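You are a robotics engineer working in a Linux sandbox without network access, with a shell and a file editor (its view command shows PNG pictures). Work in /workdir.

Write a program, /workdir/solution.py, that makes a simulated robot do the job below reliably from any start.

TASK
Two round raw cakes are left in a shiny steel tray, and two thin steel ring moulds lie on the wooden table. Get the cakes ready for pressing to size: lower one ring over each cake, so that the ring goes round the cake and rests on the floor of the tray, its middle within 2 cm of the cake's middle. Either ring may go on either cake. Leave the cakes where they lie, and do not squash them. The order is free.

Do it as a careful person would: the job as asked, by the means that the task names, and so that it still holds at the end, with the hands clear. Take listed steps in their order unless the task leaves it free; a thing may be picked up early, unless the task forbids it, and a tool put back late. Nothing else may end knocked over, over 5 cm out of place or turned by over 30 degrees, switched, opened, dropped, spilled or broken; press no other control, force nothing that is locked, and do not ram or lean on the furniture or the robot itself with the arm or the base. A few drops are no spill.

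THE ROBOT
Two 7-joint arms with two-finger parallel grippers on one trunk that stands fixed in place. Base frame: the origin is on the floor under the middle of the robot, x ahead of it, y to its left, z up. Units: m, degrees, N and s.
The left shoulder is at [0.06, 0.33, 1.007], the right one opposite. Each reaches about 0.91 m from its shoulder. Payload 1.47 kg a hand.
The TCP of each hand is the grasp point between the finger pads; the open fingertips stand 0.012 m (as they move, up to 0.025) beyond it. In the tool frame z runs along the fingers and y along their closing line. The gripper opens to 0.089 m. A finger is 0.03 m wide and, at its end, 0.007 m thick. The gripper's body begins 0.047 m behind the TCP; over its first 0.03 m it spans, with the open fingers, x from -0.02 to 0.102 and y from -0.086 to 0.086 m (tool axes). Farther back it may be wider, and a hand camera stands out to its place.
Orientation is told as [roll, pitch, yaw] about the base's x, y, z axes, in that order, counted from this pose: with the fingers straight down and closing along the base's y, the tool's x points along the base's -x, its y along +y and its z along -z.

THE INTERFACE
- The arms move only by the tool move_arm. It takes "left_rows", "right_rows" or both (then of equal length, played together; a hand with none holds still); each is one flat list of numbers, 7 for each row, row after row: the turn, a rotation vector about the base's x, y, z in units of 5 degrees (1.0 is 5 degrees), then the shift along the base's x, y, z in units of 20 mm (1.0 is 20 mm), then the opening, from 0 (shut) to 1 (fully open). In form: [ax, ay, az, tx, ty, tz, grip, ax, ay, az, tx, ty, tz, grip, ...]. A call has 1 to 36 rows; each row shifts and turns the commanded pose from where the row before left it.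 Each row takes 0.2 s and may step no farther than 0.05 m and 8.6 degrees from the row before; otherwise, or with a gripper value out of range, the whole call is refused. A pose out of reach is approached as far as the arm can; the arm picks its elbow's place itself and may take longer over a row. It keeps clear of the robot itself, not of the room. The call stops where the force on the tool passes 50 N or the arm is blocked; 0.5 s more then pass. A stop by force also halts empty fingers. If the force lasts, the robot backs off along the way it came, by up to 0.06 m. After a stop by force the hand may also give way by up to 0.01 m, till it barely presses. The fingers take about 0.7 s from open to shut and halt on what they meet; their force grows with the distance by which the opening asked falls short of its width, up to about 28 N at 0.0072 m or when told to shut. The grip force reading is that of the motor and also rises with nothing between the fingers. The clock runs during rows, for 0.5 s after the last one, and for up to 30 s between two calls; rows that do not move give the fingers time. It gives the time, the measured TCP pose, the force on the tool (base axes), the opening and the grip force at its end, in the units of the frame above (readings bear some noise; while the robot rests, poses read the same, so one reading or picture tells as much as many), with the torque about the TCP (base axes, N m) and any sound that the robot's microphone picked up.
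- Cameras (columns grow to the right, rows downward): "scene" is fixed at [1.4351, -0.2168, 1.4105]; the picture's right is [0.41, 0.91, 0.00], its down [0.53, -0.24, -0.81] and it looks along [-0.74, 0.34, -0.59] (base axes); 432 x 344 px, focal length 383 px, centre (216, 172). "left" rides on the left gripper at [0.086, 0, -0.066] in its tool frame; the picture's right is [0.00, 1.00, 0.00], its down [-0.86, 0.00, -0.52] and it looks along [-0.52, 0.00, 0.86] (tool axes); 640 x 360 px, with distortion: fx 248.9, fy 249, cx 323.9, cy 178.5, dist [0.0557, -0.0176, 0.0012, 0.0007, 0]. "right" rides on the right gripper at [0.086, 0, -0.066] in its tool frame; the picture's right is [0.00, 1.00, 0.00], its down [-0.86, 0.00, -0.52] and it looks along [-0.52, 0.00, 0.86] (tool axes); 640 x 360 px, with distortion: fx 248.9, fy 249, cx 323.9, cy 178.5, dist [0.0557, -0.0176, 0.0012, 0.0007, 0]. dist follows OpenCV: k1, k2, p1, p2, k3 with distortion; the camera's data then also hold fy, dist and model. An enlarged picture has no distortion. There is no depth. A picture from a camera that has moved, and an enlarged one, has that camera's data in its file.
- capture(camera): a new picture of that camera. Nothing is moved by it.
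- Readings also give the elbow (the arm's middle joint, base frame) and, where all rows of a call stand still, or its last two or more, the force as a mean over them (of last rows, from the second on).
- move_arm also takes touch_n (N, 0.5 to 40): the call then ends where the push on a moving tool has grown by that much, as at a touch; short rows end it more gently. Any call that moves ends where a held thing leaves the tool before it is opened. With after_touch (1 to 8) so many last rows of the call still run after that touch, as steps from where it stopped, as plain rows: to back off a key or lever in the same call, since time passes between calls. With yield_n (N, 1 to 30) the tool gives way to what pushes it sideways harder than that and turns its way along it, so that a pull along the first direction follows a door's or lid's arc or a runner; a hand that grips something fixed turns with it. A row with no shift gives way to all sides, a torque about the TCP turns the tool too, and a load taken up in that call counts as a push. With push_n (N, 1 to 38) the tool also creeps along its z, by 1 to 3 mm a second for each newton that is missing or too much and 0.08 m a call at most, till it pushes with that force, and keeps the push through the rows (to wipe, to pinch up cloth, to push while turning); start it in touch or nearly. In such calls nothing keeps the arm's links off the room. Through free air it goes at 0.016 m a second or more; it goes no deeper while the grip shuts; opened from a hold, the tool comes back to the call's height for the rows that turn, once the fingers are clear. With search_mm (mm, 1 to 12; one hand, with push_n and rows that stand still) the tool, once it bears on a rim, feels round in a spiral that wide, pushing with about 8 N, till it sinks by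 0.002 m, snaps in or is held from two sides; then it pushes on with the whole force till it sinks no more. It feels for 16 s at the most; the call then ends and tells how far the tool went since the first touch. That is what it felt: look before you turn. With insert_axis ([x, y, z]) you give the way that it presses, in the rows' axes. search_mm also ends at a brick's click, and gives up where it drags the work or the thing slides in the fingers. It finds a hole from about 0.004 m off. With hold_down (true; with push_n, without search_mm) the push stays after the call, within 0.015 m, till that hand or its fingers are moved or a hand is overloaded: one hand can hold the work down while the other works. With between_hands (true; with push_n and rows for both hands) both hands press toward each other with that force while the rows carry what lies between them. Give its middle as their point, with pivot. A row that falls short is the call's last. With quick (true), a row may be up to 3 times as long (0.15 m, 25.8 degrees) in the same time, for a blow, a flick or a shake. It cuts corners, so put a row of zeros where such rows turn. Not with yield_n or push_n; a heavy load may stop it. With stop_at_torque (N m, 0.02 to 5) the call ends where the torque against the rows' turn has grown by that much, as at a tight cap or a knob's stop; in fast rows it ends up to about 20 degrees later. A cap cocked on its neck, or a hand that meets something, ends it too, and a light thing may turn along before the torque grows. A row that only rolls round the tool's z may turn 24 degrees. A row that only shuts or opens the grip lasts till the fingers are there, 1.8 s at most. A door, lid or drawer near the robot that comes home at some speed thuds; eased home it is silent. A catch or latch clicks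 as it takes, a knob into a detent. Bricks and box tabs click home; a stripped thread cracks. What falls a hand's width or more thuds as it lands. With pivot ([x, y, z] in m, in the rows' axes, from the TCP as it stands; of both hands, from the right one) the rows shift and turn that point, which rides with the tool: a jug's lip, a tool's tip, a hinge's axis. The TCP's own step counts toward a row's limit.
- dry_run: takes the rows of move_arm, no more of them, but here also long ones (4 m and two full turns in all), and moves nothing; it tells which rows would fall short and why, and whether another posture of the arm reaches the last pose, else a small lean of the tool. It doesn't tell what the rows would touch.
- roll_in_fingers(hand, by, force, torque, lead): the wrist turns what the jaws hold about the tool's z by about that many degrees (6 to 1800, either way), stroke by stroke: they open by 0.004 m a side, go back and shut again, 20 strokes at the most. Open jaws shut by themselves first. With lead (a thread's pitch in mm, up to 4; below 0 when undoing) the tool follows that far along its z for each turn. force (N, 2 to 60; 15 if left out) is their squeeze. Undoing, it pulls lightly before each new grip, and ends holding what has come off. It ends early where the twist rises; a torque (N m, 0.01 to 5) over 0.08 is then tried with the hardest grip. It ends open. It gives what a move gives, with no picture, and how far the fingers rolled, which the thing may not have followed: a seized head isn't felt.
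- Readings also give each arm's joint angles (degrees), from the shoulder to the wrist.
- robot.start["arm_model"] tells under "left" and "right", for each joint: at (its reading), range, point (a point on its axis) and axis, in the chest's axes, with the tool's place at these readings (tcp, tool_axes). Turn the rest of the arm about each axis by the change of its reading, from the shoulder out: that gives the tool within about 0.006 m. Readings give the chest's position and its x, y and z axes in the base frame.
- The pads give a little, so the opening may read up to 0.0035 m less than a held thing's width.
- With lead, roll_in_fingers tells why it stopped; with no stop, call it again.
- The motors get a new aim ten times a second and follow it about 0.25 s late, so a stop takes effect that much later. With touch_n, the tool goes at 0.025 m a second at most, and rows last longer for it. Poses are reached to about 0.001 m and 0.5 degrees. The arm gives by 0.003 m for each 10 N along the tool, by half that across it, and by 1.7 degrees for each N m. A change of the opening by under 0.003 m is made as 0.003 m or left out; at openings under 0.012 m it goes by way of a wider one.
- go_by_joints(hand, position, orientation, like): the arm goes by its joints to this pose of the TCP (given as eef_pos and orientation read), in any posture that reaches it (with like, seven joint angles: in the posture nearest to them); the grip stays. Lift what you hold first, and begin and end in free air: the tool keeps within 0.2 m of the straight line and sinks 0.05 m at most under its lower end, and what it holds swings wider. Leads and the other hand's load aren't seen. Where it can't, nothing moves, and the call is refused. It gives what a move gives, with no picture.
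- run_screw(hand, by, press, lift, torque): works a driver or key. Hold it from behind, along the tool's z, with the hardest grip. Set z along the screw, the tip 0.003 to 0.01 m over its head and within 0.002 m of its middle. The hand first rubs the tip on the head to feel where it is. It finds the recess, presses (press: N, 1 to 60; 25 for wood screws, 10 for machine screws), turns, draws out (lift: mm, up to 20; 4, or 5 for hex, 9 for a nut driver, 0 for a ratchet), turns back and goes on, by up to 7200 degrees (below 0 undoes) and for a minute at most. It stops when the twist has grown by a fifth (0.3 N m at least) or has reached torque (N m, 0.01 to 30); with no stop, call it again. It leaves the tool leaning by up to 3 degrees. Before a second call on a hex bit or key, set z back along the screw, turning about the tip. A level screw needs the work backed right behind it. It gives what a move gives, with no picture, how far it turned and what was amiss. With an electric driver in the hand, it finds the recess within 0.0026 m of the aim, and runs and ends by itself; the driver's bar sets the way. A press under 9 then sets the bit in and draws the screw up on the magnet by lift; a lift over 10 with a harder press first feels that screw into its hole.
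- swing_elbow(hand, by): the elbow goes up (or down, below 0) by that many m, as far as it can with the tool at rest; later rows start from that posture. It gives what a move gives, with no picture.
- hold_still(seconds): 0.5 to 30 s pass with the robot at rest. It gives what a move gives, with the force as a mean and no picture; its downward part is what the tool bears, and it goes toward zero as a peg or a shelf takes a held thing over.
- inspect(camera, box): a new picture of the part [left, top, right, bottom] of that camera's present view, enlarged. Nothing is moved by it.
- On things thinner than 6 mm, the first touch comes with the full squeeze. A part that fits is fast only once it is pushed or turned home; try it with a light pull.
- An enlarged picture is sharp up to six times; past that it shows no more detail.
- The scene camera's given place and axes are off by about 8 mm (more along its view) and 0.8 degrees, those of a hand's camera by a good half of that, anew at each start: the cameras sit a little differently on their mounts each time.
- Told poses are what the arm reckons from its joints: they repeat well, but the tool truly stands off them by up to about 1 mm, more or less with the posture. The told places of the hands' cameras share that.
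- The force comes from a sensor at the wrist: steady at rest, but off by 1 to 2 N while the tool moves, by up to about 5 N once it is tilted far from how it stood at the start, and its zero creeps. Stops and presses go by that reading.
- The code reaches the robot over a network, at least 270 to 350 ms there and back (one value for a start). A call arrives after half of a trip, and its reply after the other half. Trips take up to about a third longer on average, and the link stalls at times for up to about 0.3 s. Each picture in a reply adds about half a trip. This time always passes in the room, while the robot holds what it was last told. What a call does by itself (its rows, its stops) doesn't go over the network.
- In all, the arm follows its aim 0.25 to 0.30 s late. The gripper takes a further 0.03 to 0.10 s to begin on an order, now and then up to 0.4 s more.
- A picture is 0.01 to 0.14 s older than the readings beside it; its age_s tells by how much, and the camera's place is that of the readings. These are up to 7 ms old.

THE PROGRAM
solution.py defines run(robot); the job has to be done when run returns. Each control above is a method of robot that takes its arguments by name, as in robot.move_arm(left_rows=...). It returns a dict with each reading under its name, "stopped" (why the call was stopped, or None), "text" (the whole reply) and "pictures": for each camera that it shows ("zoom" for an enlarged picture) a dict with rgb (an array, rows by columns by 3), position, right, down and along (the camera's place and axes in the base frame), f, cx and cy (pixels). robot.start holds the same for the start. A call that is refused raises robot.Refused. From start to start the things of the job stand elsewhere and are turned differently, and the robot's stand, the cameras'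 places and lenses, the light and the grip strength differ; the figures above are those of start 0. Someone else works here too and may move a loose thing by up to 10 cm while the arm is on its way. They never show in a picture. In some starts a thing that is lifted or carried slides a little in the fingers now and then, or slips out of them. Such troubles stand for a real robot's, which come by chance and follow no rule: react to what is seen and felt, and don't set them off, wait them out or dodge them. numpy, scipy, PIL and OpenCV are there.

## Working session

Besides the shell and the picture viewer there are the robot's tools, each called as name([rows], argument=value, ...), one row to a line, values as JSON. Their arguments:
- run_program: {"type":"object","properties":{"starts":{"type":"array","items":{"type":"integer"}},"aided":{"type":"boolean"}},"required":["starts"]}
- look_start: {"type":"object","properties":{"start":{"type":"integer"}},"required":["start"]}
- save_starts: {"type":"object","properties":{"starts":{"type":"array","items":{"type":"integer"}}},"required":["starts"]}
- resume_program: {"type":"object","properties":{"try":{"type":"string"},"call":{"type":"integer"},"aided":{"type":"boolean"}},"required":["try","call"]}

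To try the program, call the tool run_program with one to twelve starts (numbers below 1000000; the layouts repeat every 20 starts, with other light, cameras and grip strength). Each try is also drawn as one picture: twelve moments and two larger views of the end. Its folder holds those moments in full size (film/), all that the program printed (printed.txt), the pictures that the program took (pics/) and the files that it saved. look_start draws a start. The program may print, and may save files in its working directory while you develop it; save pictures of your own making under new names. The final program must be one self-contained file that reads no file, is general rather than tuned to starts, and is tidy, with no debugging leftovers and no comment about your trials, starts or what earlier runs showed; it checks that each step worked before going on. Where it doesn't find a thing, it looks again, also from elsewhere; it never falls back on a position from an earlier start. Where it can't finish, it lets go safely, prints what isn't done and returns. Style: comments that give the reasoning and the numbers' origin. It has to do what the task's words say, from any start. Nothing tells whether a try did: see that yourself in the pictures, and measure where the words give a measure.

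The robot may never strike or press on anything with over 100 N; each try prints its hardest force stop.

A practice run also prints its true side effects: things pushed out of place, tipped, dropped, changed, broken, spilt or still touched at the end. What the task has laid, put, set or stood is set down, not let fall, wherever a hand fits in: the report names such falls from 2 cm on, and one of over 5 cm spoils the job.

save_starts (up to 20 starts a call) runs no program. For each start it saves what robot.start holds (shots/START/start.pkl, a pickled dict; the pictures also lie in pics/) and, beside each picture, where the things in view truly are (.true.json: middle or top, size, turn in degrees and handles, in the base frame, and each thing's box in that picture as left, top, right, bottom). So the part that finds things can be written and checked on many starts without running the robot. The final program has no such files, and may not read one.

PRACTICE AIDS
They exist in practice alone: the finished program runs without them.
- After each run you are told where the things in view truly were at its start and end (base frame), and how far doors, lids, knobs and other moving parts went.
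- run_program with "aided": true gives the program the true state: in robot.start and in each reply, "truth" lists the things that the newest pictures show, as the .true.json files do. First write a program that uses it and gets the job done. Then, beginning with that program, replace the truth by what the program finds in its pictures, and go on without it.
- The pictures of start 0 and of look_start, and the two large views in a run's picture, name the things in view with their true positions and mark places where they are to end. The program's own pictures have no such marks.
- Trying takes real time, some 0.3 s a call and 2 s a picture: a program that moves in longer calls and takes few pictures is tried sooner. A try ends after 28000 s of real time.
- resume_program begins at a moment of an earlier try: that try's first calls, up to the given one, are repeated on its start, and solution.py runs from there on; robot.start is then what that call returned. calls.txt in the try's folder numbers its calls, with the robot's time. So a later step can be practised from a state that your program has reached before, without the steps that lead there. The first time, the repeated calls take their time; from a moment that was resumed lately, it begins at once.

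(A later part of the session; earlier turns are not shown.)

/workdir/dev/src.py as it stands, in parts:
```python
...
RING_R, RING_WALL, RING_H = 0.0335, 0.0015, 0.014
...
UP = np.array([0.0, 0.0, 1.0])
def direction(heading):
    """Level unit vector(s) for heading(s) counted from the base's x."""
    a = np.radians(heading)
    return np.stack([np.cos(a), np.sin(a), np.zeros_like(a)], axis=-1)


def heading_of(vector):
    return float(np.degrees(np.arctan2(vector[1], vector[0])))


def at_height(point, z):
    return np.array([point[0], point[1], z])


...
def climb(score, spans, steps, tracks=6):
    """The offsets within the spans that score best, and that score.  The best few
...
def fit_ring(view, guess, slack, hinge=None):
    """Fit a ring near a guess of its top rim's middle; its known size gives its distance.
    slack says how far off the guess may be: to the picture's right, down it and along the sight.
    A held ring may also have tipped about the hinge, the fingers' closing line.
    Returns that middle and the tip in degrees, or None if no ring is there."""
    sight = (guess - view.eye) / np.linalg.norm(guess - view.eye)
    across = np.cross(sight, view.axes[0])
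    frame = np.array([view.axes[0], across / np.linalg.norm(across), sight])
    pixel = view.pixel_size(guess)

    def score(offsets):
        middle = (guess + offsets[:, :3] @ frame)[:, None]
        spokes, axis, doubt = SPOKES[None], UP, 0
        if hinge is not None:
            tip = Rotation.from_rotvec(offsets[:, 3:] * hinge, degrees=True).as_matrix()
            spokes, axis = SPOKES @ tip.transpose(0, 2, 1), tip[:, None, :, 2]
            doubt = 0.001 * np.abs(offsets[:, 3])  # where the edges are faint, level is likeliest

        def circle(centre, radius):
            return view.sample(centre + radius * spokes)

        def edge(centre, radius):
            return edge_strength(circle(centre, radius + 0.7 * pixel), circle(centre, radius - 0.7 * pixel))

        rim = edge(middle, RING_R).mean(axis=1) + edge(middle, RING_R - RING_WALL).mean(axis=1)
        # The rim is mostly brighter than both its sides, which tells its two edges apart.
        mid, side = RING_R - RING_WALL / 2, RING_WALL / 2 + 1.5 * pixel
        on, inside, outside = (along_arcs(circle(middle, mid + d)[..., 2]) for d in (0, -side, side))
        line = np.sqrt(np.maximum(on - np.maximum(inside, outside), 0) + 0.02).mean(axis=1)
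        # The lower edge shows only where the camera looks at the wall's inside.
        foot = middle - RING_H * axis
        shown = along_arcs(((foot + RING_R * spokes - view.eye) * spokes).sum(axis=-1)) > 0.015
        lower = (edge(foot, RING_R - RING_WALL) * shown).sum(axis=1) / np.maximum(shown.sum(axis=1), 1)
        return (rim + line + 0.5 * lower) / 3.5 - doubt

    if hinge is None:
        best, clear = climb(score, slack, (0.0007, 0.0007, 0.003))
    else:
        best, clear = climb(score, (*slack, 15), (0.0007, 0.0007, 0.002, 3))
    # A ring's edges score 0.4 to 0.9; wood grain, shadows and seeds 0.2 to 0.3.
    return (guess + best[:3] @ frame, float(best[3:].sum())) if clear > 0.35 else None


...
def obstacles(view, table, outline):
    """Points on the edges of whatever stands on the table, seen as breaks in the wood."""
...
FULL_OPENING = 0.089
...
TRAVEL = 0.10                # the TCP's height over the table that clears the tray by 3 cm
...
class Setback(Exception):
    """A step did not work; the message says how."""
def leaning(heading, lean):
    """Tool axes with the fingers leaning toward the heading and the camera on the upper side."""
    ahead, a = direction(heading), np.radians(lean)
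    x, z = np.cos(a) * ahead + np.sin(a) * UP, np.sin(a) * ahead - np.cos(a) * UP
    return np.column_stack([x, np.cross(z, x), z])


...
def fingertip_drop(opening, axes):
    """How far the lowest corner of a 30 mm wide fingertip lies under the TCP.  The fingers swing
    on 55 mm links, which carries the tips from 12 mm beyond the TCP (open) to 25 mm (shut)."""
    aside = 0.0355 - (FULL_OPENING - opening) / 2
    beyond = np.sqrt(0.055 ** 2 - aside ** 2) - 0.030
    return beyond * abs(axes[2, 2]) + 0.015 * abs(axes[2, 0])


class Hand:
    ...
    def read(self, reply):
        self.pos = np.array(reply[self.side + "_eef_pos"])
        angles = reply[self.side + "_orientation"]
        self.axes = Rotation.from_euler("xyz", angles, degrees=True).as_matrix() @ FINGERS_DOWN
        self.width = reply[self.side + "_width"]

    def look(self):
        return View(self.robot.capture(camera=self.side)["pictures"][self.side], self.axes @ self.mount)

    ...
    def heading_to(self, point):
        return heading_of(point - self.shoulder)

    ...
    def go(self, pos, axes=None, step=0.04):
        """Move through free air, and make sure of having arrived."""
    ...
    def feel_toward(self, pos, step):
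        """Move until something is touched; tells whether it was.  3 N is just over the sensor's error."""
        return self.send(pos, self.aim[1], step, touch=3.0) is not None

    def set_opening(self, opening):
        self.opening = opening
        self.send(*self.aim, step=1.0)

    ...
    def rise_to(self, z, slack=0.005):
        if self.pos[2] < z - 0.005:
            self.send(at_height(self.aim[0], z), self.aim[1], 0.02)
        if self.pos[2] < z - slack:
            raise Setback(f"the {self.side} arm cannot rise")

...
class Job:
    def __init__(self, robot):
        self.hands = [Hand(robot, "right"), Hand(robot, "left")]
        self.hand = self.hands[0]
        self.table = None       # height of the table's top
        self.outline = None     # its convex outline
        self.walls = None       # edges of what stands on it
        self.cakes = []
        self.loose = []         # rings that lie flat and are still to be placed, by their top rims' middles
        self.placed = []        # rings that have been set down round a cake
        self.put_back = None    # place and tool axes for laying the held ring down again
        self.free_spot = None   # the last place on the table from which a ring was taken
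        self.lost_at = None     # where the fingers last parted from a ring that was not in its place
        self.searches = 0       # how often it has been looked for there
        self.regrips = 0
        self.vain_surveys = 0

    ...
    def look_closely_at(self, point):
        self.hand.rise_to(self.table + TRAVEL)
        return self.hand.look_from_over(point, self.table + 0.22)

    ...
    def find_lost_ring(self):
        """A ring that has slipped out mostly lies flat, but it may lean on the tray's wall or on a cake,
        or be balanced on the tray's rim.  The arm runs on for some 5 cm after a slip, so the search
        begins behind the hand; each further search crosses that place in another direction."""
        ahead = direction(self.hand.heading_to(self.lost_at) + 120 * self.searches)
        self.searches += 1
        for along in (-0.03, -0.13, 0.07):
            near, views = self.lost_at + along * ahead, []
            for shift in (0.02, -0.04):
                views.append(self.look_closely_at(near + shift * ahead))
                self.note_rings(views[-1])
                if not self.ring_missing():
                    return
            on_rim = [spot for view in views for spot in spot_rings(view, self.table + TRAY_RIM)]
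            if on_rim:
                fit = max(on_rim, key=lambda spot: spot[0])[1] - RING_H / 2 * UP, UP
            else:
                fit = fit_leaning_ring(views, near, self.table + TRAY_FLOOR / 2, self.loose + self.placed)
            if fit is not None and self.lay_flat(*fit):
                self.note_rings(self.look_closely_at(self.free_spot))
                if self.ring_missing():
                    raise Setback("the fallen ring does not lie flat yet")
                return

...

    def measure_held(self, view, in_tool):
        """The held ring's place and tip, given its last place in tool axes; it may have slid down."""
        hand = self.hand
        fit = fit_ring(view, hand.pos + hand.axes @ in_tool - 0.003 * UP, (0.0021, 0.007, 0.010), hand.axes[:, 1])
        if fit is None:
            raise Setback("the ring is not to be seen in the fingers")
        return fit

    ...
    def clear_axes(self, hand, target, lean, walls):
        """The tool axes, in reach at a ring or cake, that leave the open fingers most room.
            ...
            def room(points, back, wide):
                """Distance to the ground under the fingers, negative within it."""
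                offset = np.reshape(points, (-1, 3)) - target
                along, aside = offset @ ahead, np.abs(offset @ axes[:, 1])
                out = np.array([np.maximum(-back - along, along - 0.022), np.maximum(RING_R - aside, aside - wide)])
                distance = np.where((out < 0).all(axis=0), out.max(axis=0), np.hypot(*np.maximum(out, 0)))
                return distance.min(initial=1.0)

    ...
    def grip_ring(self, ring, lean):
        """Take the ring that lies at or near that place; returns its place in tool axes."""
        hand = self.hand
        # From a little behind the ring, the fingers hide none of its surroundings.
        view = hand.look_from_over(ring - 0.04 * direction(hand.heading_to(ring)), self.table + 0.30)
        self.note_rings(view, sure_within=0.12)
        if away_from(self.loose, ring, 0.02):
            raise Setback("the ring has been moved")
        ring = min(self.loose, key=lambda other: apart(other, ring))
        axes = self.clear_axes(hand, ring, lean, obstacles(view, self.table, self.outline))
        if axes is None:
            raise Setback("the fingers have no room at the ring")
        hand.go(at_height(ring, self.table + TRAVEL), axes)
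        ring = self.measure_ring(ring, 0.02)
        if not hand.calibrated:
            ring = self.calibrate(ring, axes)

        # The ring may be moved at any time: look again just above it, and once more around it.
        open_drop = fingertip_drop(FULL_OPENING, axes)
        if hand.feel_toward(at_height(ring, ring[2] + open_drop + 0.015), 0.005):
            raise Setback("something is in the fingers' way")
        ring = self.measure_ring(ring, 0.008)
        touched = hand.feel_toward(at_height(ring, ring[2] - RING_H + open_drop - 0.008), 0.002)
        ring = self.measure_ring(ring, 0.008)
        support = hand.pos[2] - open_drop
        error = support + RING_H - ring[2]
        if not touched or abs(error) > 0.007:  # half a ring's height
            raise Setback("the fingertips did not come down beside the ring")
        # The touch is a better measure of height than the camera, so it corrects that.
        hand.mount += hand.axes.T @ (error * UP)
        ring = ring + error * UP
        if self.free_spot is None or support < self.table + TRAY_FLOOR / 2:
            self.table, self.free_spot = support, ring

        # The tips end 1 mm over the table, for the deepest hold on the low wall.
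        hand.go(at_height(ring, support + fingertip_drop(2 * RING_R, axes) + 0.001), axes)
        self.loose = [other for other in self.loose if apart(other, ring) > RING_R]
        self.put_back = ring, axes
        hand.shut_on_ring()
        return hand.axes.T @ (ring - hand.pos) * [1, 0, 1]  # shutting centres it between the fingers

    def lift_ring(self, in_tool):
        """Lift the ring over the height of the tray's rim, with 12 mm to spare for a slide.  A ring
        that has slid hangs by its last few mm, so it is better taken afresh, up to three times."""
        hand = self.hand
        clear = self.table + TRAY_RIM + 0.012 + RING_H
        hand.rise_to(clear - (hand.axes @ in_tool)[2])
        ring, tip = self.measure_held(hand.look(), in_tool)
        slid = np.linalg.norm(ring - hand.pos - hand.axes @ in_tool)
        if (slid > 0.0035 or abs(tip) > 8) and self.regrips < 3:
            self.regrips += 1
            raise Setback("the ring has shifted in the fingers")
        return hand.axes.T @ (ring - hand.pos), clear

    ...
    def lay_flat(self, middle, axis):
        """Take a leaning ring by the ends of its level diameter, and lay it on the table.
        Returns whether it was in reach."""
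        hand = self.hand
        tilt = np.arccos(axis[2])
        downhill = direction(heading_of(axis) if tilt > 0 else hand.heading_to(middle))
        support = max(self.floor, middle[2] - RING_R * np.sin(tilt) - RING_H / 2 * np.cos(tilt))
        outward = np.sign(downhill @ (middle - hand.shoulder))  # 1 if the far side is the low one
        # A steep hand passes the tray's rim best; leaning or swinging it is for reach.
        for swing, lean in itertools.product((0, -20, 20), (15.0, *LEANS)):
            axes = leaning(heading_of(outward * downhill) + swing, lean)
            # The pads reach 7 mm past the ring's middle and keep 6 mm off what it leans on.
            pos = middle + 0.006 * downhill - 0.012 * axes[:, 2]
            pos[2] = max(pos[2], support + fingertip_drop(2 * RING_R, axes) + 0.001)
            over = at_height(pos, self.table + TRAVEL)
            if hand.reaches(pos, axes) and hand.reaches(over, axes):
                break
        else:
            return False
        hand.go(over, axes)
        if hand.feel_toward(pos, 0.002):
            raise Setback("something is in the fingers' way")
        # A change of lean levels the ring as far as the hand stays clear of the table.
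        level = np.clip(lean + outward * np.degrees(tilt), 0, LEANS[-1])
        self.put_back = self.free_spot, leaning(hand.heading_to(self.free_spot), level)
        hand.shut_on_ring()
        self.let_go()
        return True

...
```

```bash
cd /workdir/dev && python - <<'E'
s=open('src.py').read()
def rep(a,b):
    global s
    assert s.count(a)==1,(s.count(a),a)
    s=s.replace(a,b)
rep('''    A held ring may also have tipped about the hinge, the fingers' closing line.
    Returns that middle and the tip in degrees, or None if no ring is there."""''','''    A held ring may also have tipped about the hinge, the fingers' closing line, by a fourth slack.
    Returns that middle and the tip in degrees, or None if no ring is there."""''')
rep("doubt = 0.001 * np.abs(offsets[:, 3])  # where","doubt = 0.001 * np.minimum(np.abs(offsets[:, 3]), 15)  # where")
rep('''    if hinge is None:
        best, clear = climb(score, slack, (0.0007, 0.0007, 0.003))
    else:
        best, clear = climb(score, (*slack, 15), (0.0007, 0.0007, 0.002, 3))
''','''    # The steps are about a pixel wide, or move the rim by that much.
    best, clear = climb(score, slack, (0.0007, 0.0007, 0.003) if hinge is None else (0.0007, 0.0007, 0.002, 3))
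''')
rep('''    def measure_held(self, view, in_tool):
        """The held ring's place and tip, given its last place in tool axes; it may have slid down."""
        hand = self.hand
        fit = fit_ring(view, hand.pos + hand.axes @ in_tool - 0.003 * UP, (0.0021, 0.007, 0.010), hand.axes[:, 1])
''','''    def measure_held(self, view, in_tool, most_tip=15):
        """The held ring's place and tip, given its last place in tool axes; it may have slid down."""
        hand = self.hand
        guess = hand.pos + hand.axes @ in_tool - 0.003 * UP
        fit = fit_ring(view, guess, (0.0021, 0.007, 0.010, most_tip), hand.axes[:, 1])
''')
rep('''        axes = self.clear_axes(hand, ring, lean, obstacles(view, self.table, self.outline))
        if axes is None:
            raise Setback("the fingers have no room at the ring")
        hand.go(at_height(ring, self.table + TRAVEL), axes)
''','''        walls = obstacles(view, self.table, self.outline)
        axes = self.clear_axes(hand, ring, lean, walls)
        if axes is None:
            raise Setback("the fingers have no room at the ring")
        # The tray's rim overhangs its foot by 3 cm, so a ring may lie partly under it.  The hand
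        # then comes and goes on a slant, from as far back as gives the ring 1 cm of room.
        ways_back = np.outer(np.arange(0, 0.041, 0.005), np.cross(axes[:, 1], UP))
        gaps = np.linalg.norm((ring + ways_back[:, None] - walls)[..., :2], axis=2)
        back = ways_back[gaps.min(axis=1, initial=RING_R + 0.01).argmax()]
        hand.go(at_height(ring + back, self.table + TRAVEL), axes)
''')
rep("hand.feel_toward(at_height(ring, ring[2] + open_drop + 0.015), 0.005)","hand.feel_toward(ring + back + (open_drop + 0.015) * UP, 0.005)")
rep("hand.feel_toward(at_height(ring, ring[2] - RING_H + open_drop - 0.008), 0.002)","hand.feel_toward(ring + (open_drop - RING_H - 0.008) * UP, 0.002)")
rep("self.table, self.free_spot = support, ring\n","self.table, self.free_spot = support, (ring + back, heading_of(axes[:, 2]))\n")
rep("self.put_back = ring, axes","self.put_back = ring + back, axes")
rep("# the last place on the table from which a ring was taken","# where a ring was last lifted off the table, and the hand's heading there")
rep("self.look_closely_at(self.free_spot))","self.look_closely_at(self.free_spot[0]))")
rep("self.put_back = self.free_spot, leaning(hand.heading_to(self.free_spot), level)","place, heading = self.free_spot\n        self.put_back = place, leaning(heading, level)")
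rep('''        hand.rise_to(clear - (hand.axes @ in_tool)[2])
        ring, tip = self.measure_held(hand.look(), in_tool)
        slid = np.linalg.norm(ring - hand.pos - hand.axes @ in_tool)
        if (slid > 0.0035 or abs(tip) > 8) and self.regrips < 3:
''','''        hand.go(at_height(self.put_back[0], hand.aim[0][2] + 0.02), step=0.01)  # out from under any overhang
        hand.rise_to(clear - (hand.axes @ in_tool)[2])
        # Tipped by 45 degrees a ring has the outline of a level one, so the fit has to try that too.
        may_regrip = self.regrips < 3
        ring, tip = self.measure_held(hand.look(), in_tool, most_tip=54 if may_regrip else 15)
        slid = np.linalg.norm(ring - hand.pos - hand.axes @ in_tool)
        if may_regrip and (slid > 0.0035 or abs(tip) > 8):
''')
open('src.py','w').write(s)
E
cat > exp4.py <<'E'

# ---- EXPERIMENT: first push a ring under the tray's rim, then run the program proper
_X={'n':0}
_set_ring=Job.set_ring
def _tucking(job,cake,in_tool,height,lean):
    _X['n']+=1
    if _X['n']>1: return _set_ring(job,cake,in_tool,height,lean)
    hand=job.hand; rng=np.random.default_rng(int(hand.robot.start['pictures']['scene']['rgb'].astype(int).sum()))
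    n=direction(46.0); t=direction(-44.0); c=min(job.cakes,key=lambda c:c[0])
    dist=rng.choice([0.014,0.018,0.024]); side=rng.uniform(-0.04,0.2)
    goal=c-n*(0.3-0.1597+dist)+t*side
    axes=leaning(46.0,31.0); z=job.table+fingertip_drop(2*RING_R,axes)+0.002
    hand.go(at_height(goal-0.035*n,job.table+TRAVEL),axes); hand.go(at_height(goal-0.035*n,z),axes,step=0.01)
    hand.feel_toward(at_height(goal,z),0.003); hand.set_opening(FULL_OPENING)
    hand.go(at_height(goal-0.035*n,z+0.02),axes,step=0.01)
    fresh=rng.random()<0.5
    if fresh: hand.calibrated=False; hand.mount=np.zeros(3)
    raise Setback('TEST TUCK %.3f %.3f %s'%(dist,side,fresh))
Job.set_ring=_tucking
E
cd .. && cat dev/src.py dev/dbg.py dev/exp4.py > solution.py
```

```text
(no output)
```

run_program(starts=[42,54,55,57], aided=true)

```text
start 42: the program ran to its end; ended at 1918 s after 555 calls; force stops 0; side effects: none; picture: runs/020_start42/film.png
truly, at the start (base frame, m): ring mould middle [0.525, -0.102, 0.767], turned 162.0 degrees; tray bottom top [0.841, 0.147, 0.763], turned -44.0 degrees; ring mould middle [0.64, -0.157, 0.767], turned -60.0 degrees; raw cake middle [0.671, 0.088, 0.777]; raw cake middle [0.771, -0.011, 0.775]; dough lump middle [0.772, -0.265, 0.771]
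truly, at the end (base frame, m): ring mould middle [0.525, -0.103, 0.767], turned 161.0 degrees; tray bottom top [0.841, 0.147, 0.763], turned -44.0 degrees; ring mould middle [0.555, -0.107, 0.777], turned -58.0 degrees; raw cake middle [0.671, 0.088, 0.777]; raw cake middle [0.771, -0.011, 0.775]; dough lump middle [0.772, -0.265, 0.771]
Setback: TEST TUCK 0.018 0.059 True.
Setback: the ring moved while the camera was being calibrated.
Setback: the ring has shifted in the fingers.
Setback: the ring has been moved.
Setback: the ring has been moved.
Setback: the ring has been moved.
Setback: the ring has been moved.
Setback: the ring has been moved.
Setback: the ring has been moved.
Setback: the ring has been moved.
Setback: the ring has been moved.
Setback: the ring has been moved.
Setback: the ring has been moved.
Setback: the ring has been moved.
Setback: the ring has been moved.
Setback: the ring has been moved.
Setback: the ring has been moved.
Setback: the ring has been moved.
Setback: the ring has been moved.
Setback: the ring has been moved.
Setback: the ring has been moved.
Setback: the ring has been moved.
Setback: the ring has been moved.
Setback: the ring has been moved.
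Not done: 2 of the 2 cakes are still without a ring.

start 54: the program ran to its end; ended at 189 s after 96 calls; force stops 0; side effects: none; picture: runs/020_start54/film.png
truly, at the start (base frame, m): ring mould middle [0.467, 0.059, 0.767], turned 72.0 degrees; tray bottom top [0.841, 0.217, 0.763], turned -44.0 degrees; ring mould middle [0.571, -0.103, 0.767], turned 153.0 degrees; raw cake middle [0.671, 0.159, 0.777]; raw cake middle [0.771, 0.059, 0.775]; dough lump middle [0.772, -0.195, 0.771]; steel tray middle [0.841, 0.217, 0.783], turned -44.0 degrees
truly, at the end (base frame, m): ring mould middle [0.673, 0.159, 0.77], turned 168.0 degrees; tray bottom top [0.841, 0.217, 0.763], turned -44.0 degrees; ring mould middle [0.773, 0.061, 0.77], turned 53.0 degrees; raw cake middle [0.671, 0.159, 0.777]; raw cake middle [0.771, 0.059, 0.775]; steel tray middle [0.841, 0.217, 0.783], turned -44.0 degrees; dough lump middle [0.772, -0.195, 0.771]
Setback: TEST TUCK 0.024 0.075 False.
Both rings lie round their cakes, 1 and 1 mm off the middle.

start 55: the program ran to its end; ended at 231 s after 121 calls; force stops 0; side effects: none; picture: runs/020_start55/film.png
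truly, at the start (base frame, m): ring mould middle [0.379, 0.023, 0.767], turned -135.0 degrees; tray bottom top [0.805, 0.182, 0.763], turned -44.0 degrees; ring mould middle [0.521, -0.109, 0.767], turned -97.0 degrees; raw cake middle [0.636, 0.124, 0.777]; raw cake middle [0.736, 0.024, 0.775]; dough lump middle [0.737, -0.23, 0.771]; steel tray middle [0.805, 0.182, 0.783], turned -44.0 degrees
truly, at the end (base frame, m): ring mould middle [0.634, 0.125, 0.77], turned -149.0 degrees; tray bottom top [0.805, 0.182, 0.763], turned -44.0 degrees; ring mould middle [0.737, 0.026, 0.77], turned -94.0 degrees; raw cake middle [0.636, 0.124, 0.777]; raw cake middle [0.736, 0.024, 0.775]; steel tray middle [0.805, 0.182, 0.783], turned -44.0 degrees; dough lump middle [0.737, -0.23, 0.771]
Setback: TEST TUCK 0.024 0.083 True.
Setback: the ring is no longer where it lay.
Setback: the ring has been moved.
Both rings lie round their cakes, 3 and 1 mm off the middle.

start 57: the program ran to its end; ended at 893 s after 448 calls; force stops 0; side effects: none; picture: runs/020_start57/film.png
truly, at the start (base frame, m): ring mould middle [0.403, -0.001, 0.767], turned 78.0 degrees; tray bottom top [0.805, 0.111, 0.763], turned -44.0 degrees; ring mould middle [0.502, -0.16, 0.767], turned -113.0 degrees; raw cake middle [0.636, 0.053, 0.777]; raw cake middle [0.736, -0.047, 0.775]; dough lump middle [0.737, -0.301, 0.771]
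truly, at the end (base frame, m): ring mould middle [0.63, -0.2, 0.767], turned 83.0 degrees; tray bottom top [0.788, 0.087, 0.764], turned -45.0 degrees; ring mould middle [0.502, -0.16, 0.767], turned -113.0 degrees; raw cake middle [0.619, 0.029, 0.777]; raw cake middle [0.718, -0.071, 0.775]; dough lump middle [0.737, -0.301, 0.771]; steel tray middle [0.788, 0.087, 0.783], turned -45.0 degrees; dough strip middle [0.848, -0.451, 0.769]
Setback: TEST TUCK 0.014 0.169 True.
Setback: the ring slipped out of the fingers.
Setback: the fingers did not shut on the ring.
Setback: the fingers did not shut on the ring.
Setback: the fingers did not shut on the ring.
Setback: the fingers did not shut on the ring.
Setback: the fingers did not shut on the ring.
Setback: the fingers did not shut on the ring.
Setback: the fingers did not shut on the ring.
Setback: the fingers did not shut on the ring.
Setback: the fingers did not shut on the ring.
Setback: the fingers did not shut on the ring.
Setback: the fingers did not shut on the ring.
Setback: the fingers did not shut on the ring.
Setback: the fingers did not shut on the ring.
Setback: the fingers did not shut on the ring.
Setback: the fingers did not shut on the ring.
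Setback: the fingers did not shut on the ring.
Setback: the fingers did not shut on the ring.
Setback: the fingers did not shut on the ring.
Setback: the ring slipped out of the fingers.
Setback: the fingers did not shut on the ring.
Setback: the fingers did not shut on the ring.
Setback: the fingers did not shut on the ring.
Not done: 2 of the 2 cakes are still without a ring.
```

```bash
cd /workdir; for s in 42 57; do echo "== $s"; n=$(grep -n "TEST TUCK" runs/020_start$s/log.txt | head -1 | cut -d: -f1); sed -n "$((n-5)),$((n+75))p" runs/020_start$s/log.txt | grep -v "unfold\|0.42, 1.11\|0.42.., 1.11" | sed 's/array//g; s/q \[[^]]*\]//; s/look<//; s/send<//; s/  */ /g; s/(((/(/g' | cut -c1-125 | head -$([ $s = 42 ] && echo 66 || echo 58); done
```

```text
== 42
t 75.6 go [0.5796, -0.0934, 0.794] [-0.2, 31.6, -134.0] F [-0.5, 0.8, 11.5] w 0.0672 
t 76.7 go [0.5788, -0.0944, 0.7869] [0.1, 31.3, -134.0] F [1.0, 1.1, 11.7] w 0.0685 
t 77.9 feel_toward [0.5787, -0.0945, 0.786] [0.3, 31.1, -133.8] F [-0.3, 0.3, -1.1] w 0.0685 stopped in row 2 (right hand): t
t 79.4 set_opening [0.5788, -0.0944, 0.7862] [0.3, 31.1, -133.8] F [-0.3, 0.3, -0.8] w 0.0888 
t 80.9 go [0.5781, -0.0952, 0.8065] [-0.2, 31.2, -134.1] F [-0.3, 0.3, -1.3] w 0.0888 
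PRINT Setback: TEST TUCK 0.018 0.059 True.
t 82.3 rise_to [0.5779, -0.0956, 0.8608] [-0.2, 31.2, -134.1] F [-0.8, 0.0, -1.3] w 0.0888 
t 86.7 rise_to [0.5777, -0.095, 1.0999] [-0.2, 31.3, -134.1] F [-0.3, 0.0, -1.3] w 0.0888 
t 89.5 go [0.4652, -0.0998, 1.0994] [0.1, 30.8, -150.4] F [-0.3, 0.0, -1.1] w 0.0888 
 pic 14 look_from_over
t 92.2 go [0.6459, 0.0014, 1.0993] [0.0, 30.9, -150.5] F [-0.3, -0.3, -1.1] w 0.0888 
 pic 15 look_from_over
 survey (np.float64(0.7602807688017668), [[0.521, -0.104, 0.784], [0.578, -0.095, 0.794]], [[0.669, 0.085, 0.791], [0.769, -0
t 98.8 go [0.505, -0.1271, 0.9596] [0.1, 31.0, -155.3] F [0.2, -0.1, -0.7] w 0.0888 
 pic 16 look_from_over
t 102.1 go [0.5555, -0.1063, 0.8597] [0.0, 31.0, -155.7] F [-0.3, -0.1, -0.9] w 0.0888 
 pic 17 measure_ring
 measure_ring (([ 0.5767, -0.096 , 0.7881]), (([-2.3, -2. , 6.1]), 13))
t 106.0 go [0.5763, -0.097, 0.8744] [-0.1, 31.1, -125.4] F [-0.4, -0.6, -0.7] w 0.0888 
 pic 18 measure_ring
 measure_ring (([ 0.5777, -0.0964, 0.7908]), (([-1.3, -2.4, 8.8]), 13))
t 109.9 go [0.588, -0.1223, 0.8684] [-23.3, 29.1, -167.4] F [-1.0, 0.7, -0.8] w 0.0888 
 pic 19 measure_ring
 measure_ring (([ 0.5791, -0.0996, 0.7909]), (([ 0.1, -5.6, 8.9]), 13))
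t 114.1 go [0.577, -0.0965, 0.8742] [-0.1, 31.0, 174.4] F [-0.3, -0.1, -0.5] w 0.0888 
 pic 20 measure_ring
 measure_ring (([ 0.5763, -0.0945, 0.7903]), (([-2.7, -0.5, 8.3]), 13))
t 118.1 go [0.5647, -0.0697, 0.8684] [23.0, 29.1, -144.3] F [-0.1, -0.1, -1.4] w 0.0888 
 pic 21 measure_ring
 measure_ring (([ 0.5742, -0.0891, 0.7966]), (([-4.8, 4.9, 14.6]), 13))
t 122.0 go [0.5764, -0.0953, 0.8746] [0.3, 30.8, -155.4] F [-0.7, -0.1, -1.1] w 0.0888 
 pic 22 measure_ring
 measure_ring (([ 0.5771, -0.0957, 0.7904]), (([-1.9, -1.7, 8.4]), 13))
PRINT Setback: the ring moved while the camera was being calibrated.
t 128.2 rise_to [0.576, -0.0955, 1.0989] [-0.2, 30.9, -155.7] F [-0.3, 0.1, -1.2] w 0.0888 
t 131.7 go [0.5059, -0.1291, 0.9588] [0.0, 30.6, -155.6] F [-0.4, -0.3, -0.9] w 0.0888 
 pic 23 look_from_over
t 134.9 go [0.5552, -0.1058, 0.8594] [0.0, 30.9, -155.6] F [-0.6, -0.5, -0.8] w 0.0888 
 pic 24 measure_ring
 measure_ring (([ 0.5766, -0.0962, 0.7878]), (([-2.4, -2.2, 5.8]), 13))
t 138.7 go [0.5765, -0.0961, 0.874] [-0.3, 31.2, -125.8] F [-0.8, -0.2, -0.8] w 0.0888 
 pic 25 measure_ring
 measure_ring (([ 0.5777, -0.0962, 0.7912]), (([-1.3, -2.2, 9.2]), 13))
t 142.7 go [0.5888, -0.1238, 0.8683] [-23.0, 28.8, -167.3] F [-0.7, 0.3, -0.8] w 0.0888 
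 pic 26 measure_ring
 measure_ring (([ 0.5791, -0.0999, 0.7913]), (([ 0.1, -5.9, 9.3]), 13))
t 146.9 go [0.5767, -0.0963, 0.8741] [0.0, 31.1, 174.5] F [-0.1, -0.5, -1.1] w 0.0888 
 pic 27 measure_ring
 measure_ring (([ 0.5765, -0.0946, 0.7903]), (([-2.5, -0.6, 8.3]), 13))
t 150.7 go [0.5649, -0.07, 0.8676] [23.2, 28.9, -144.0] F [-0.1, -0.5, -0.6] w 0.0888 
 pic 28 measure_ring
 measure_ring (([ 0.5751, -0.0942, 0.7866]), (([-3.9, -0.2, 4.6]), 13))
t 154.5 go [0.5773, -0.0962, 0.8736] [0.1, 31.1, -155.8] F [-0.5, -0.3, -1.0] w 0.0888 
 pic 29 measure_ring
 measure_ring (([ 0.5771, -0.0958, 0.7903]), (([-1.9, -1.8, 8.3]), 13))
 calibrate (([-3.4, 1.8, 9.4]), np.float64(0.7603), (([ 0.4, -2.9, -1.6]), 13))
t 160.0 feel_toward [0.5571, -0.1059, 0.8138] [0.1, 31.1, -155.8] F [-0.3, 0.0, -0.9] w 0.0888 
 pic 30 measure_ring
 measure_ring (([ 0.5787, -0.0965, 0.7788]), (([-0.3, -2.5, -3.2]), 13))
t 166.1 feel_toward [0.5786, -0.0964, 0.778] [0.1, 31.1, -155.8] F [-0.6, -0.5, -0.1] w 0.0888 stopped in row 23 (right hand)
 pic 31 measure_ring
 measure_ring (([ 0.5798, -0.0958, 0.7772]), (([ 0.8, -1.8, -4.8]), 13))
t 167.9 go [0.5794, -0.0958, 0.7857] [0.1, 31.1, -155.8] F [-0.1, -0.2, -1.4] w 0.0888 
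t 169.9 set_opening [0.5793, -0.0955, 0.7858] [0.1, 31.1, -155.3] F [-0.2, -0.2, -1.0] w 0.0672 
 grip_ring (([-5. , 1.8, 12.1]), np.float64(0.76))
t 171.6 go [0.5572, -0.1055, 0.8055] [0.1, 31.1, -155.2] F [-0.7, -0.1, -1.3] w 0.0672 
== 57
t 73.0 go [0.6272, -0.2024, 0.8614] [-0.1, 30.9, -134.0] F [0.6, 0.3, 0.0] w 0.0667 
t 75.4 go [0.6272, -0.2016, 0.7862] [0.0, 30.9, -134.1] F [0.6, 0.4, -0.1] w 0.0667 
t 78.7 feel_toward [0.6489, -0.1788, 0.7871] [0.0, 30.9, -134.0] F [0.3, 0.1, -0.2] w 0.0667 stopped in row 12 (right hand): 
t 80.1 set_opening [0.6489, -0.1789, 0.7869] [0.0, 30.9, -134.0] F [0.4, 0.2, -0.1] w 0.0887 
t 81.7 go [0.6261, -0.2013, 0.8065] [0.0, 30.9, -134.0] F [0.5, 0.2, 0.2] w 0.0887 
PRINT Setback: TEST TUCK 0.014 0.169 True.
t 83.1 rise_to [0.6262, -0.2016, 0.8601] [0.0, 30.8, -134.0] F [0.5, 0.3, 0.1] w 0.0887 
t 88.1 rise_to [0.6258, -0.2019, 1.0994] [-0.1, 30.9, -134.0] F [0.5, 0.2, 0.4] w 0.0887 
t 91.2 go [0.4663, -0.0995, 1.0992] [-0.2, 31.0, -150.5] F [0.2, 0.3, 0.0] w 0.0887 
 pic 14 look_from_over
t 93.8 go [0.6462, 0.0005, 1.0992] [0.1, 30.9, -150.3] F [0.5, 0.0, 0.0] w 0.0887 
 pic 15 look_from_over
 survey (np.float64(0.7602807688017668), [[0.505, -0.16, 0.779], [0.651, -0.178, 0.779]], [[0.737, -0.046, 0.776], [0.637, 0.
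t 100.6 go [0.5742, -0.1979, 0.9593] [-0.1, 30.8, -165.8] F [0.4, 0.7, 0.3] w 0.0887 
 pic 16 look_from_over
t 104.6 go [0.6501, -0.1779, 0.8605] [0.3, 30.7, 134.6] F [0.1, 1.2, 0.3] w 0.0887 
 pic 17 measure_ring
 measure_ring (([ 0.6493, -0.1787, 0.7807]), (([ 0.3, -1.7, 6.7]), 0))
t 108.4 go [0.6496, -0.1786, 0.8668] [-0.1, 31.1, 164.7] F [0.1, 0.8, 0.3] w 0.0887 
 pic 18 measure_ring
 measure_ring (([ 0.649 , -0.1784, 0.7804]), (([-0. , -1.4, 6.4]), 0))
t 112.4 go [0.6288, -0.1995, 0.8609] [-22.7, 29.1, 123.2] F [0.2, 0.1, 0.2] w 0.0887 
 pic 19 measure_ring
 measure_ring (([ 0.6478, -0.1804, 0.78 ]), (([-1.2, -3.4, 6. ]), 0))
t 116.3 go [0.6493, -0.179, 0.866] [0.3, 30.8, 104.6] F [0.3, 0.4, 0.1] w 0.0887 
 pic 20 measure_ring
 measure_ring (([ 0.6489, -0.1788, 0.7812]), (([-0.1, -1.8, 7.2]), 0))
t 120.2 go [0.6707, -0.1578, 0.8618] [22.9, 28.9, 146.2] F [0.0, 0.5, 0.0] w 0.0887 
 pic 21 measure_ring
 measure_ring (([ 0.6504, -0.1773, 0.7797]), (([ 1.4, -0.3, 5.7]), 0))
t 123.8 go [0.6498, -0.1788, 0.8667] [0.2, 31.1, 134.5] F [0.4, 0.2, 0.0] w 0.0887 
 pic 22 measure_ring
 measure_ring (([ 0.6491, -0.1787, 0.7808]), (([ 0.1, -1.7, 6.8]), 0))
 calibrate (([-3.3, 0.3, 4.8]), np.float64(0.7603), (([-0.4, -1.7, 0.7]), 0))
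t 128.9 feel_toward [0.6483, -0.1789, 0.808] [0.3, 31.1, 134.6] F [0.2, 0.5, 0.5] w 0.0887 
 pic 23 measure_ring
 measure_ring (([ 0.6486, -0.1782, 0.7743]), (([-0.4, -1.2, 0.3]), 0))
t 133.4 feel_toward [0.6488, -0.1786, 0.7817] [0.2, 31.1, 134.5] F [0.3, 0.0, 1.0] w 0.0887 stopped in row 15 (right hand): t
 pic 24 measure_ring
 measure_ring (([ 0.6484, -0.178 , 0.7742]), (([-0.6, -1. , 0.2]), 0))
t 135.0 go [0.6478, -0.1787, 0.7883] [-0.2, 30.7, 134.4] F [0.1, 0.5, -0.1] w 0.0887 
t 140.8 set_opening [0.6485, -0.1761, 0.7906] [-0.9, 30.7, 134.0] F [1.5, 2.9, 2.0] w 0.0708 
 grip_ring (([-1.6, 0.3, 1.8]), np.float64(0.7603))
t 142.3 go [0.6484, -0.1787, 0.8097] [0.0, 30.9, 134.4] F [-0.5, 0.8, 1.7] w 0.0641 
t 143.5 rise_to [0.6485, -0.1786, 0.8438] [0.0, 30.9, 134.4] F [0.2, 0.5, 0.0] w 0.0589 
PRINT Setback: the ring slipped out of the fingers.
t 144.9 set_opening [0.6486, -0.1784, 0.8443] [0.0, 30.9, 134.4] F [0.2, 0.7, 0.2] w 0.0887 
t 146.1 rise_to [0.6489, -0.1787, 0.8608] [-0.1, 30.9, 134.4] F [0.2, 0.3, 0.2] w 0.0887 
t 150.3 rise_to [0.6484, -0.1793, 1.0991] [0.0, 30.8, 134.4] F [0.4, 0.4, -0.3] w 0.0887 
t 154.8 go [0.6014, -0.1915, 0.8783] [0.0, 30.5, -165.5] F [-0.1, 0.0, 0.3] w 0.0887 
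 pic 25 look_from_over
t 157.0 go [0.5732, -0.2016, 0.9596] [0.1, 30.9, -165.9] F [0.2, 0.5, 0.2] w 0.0887 
 pic 26 look_from_over
t 159.9 go [0.6211, -0.1554, 0.8598] [-0.3, 31.1, 137.7] F [0.0, 0.7, 0.2] w 0.0887 
 pic 27 measure_ring
 measure_ring (([ 0.6496, -0.1823, 0.7788]), (([-0.4, -1.3, 4.8]), 0))
t 163.5 feel_toward [0.6197, -0.1552, 0.8119] [-0.3, 31.1, 137.9] F [0.4, 0.4, 0.4] w 0.0887 
 pic 28 measure_ring
```

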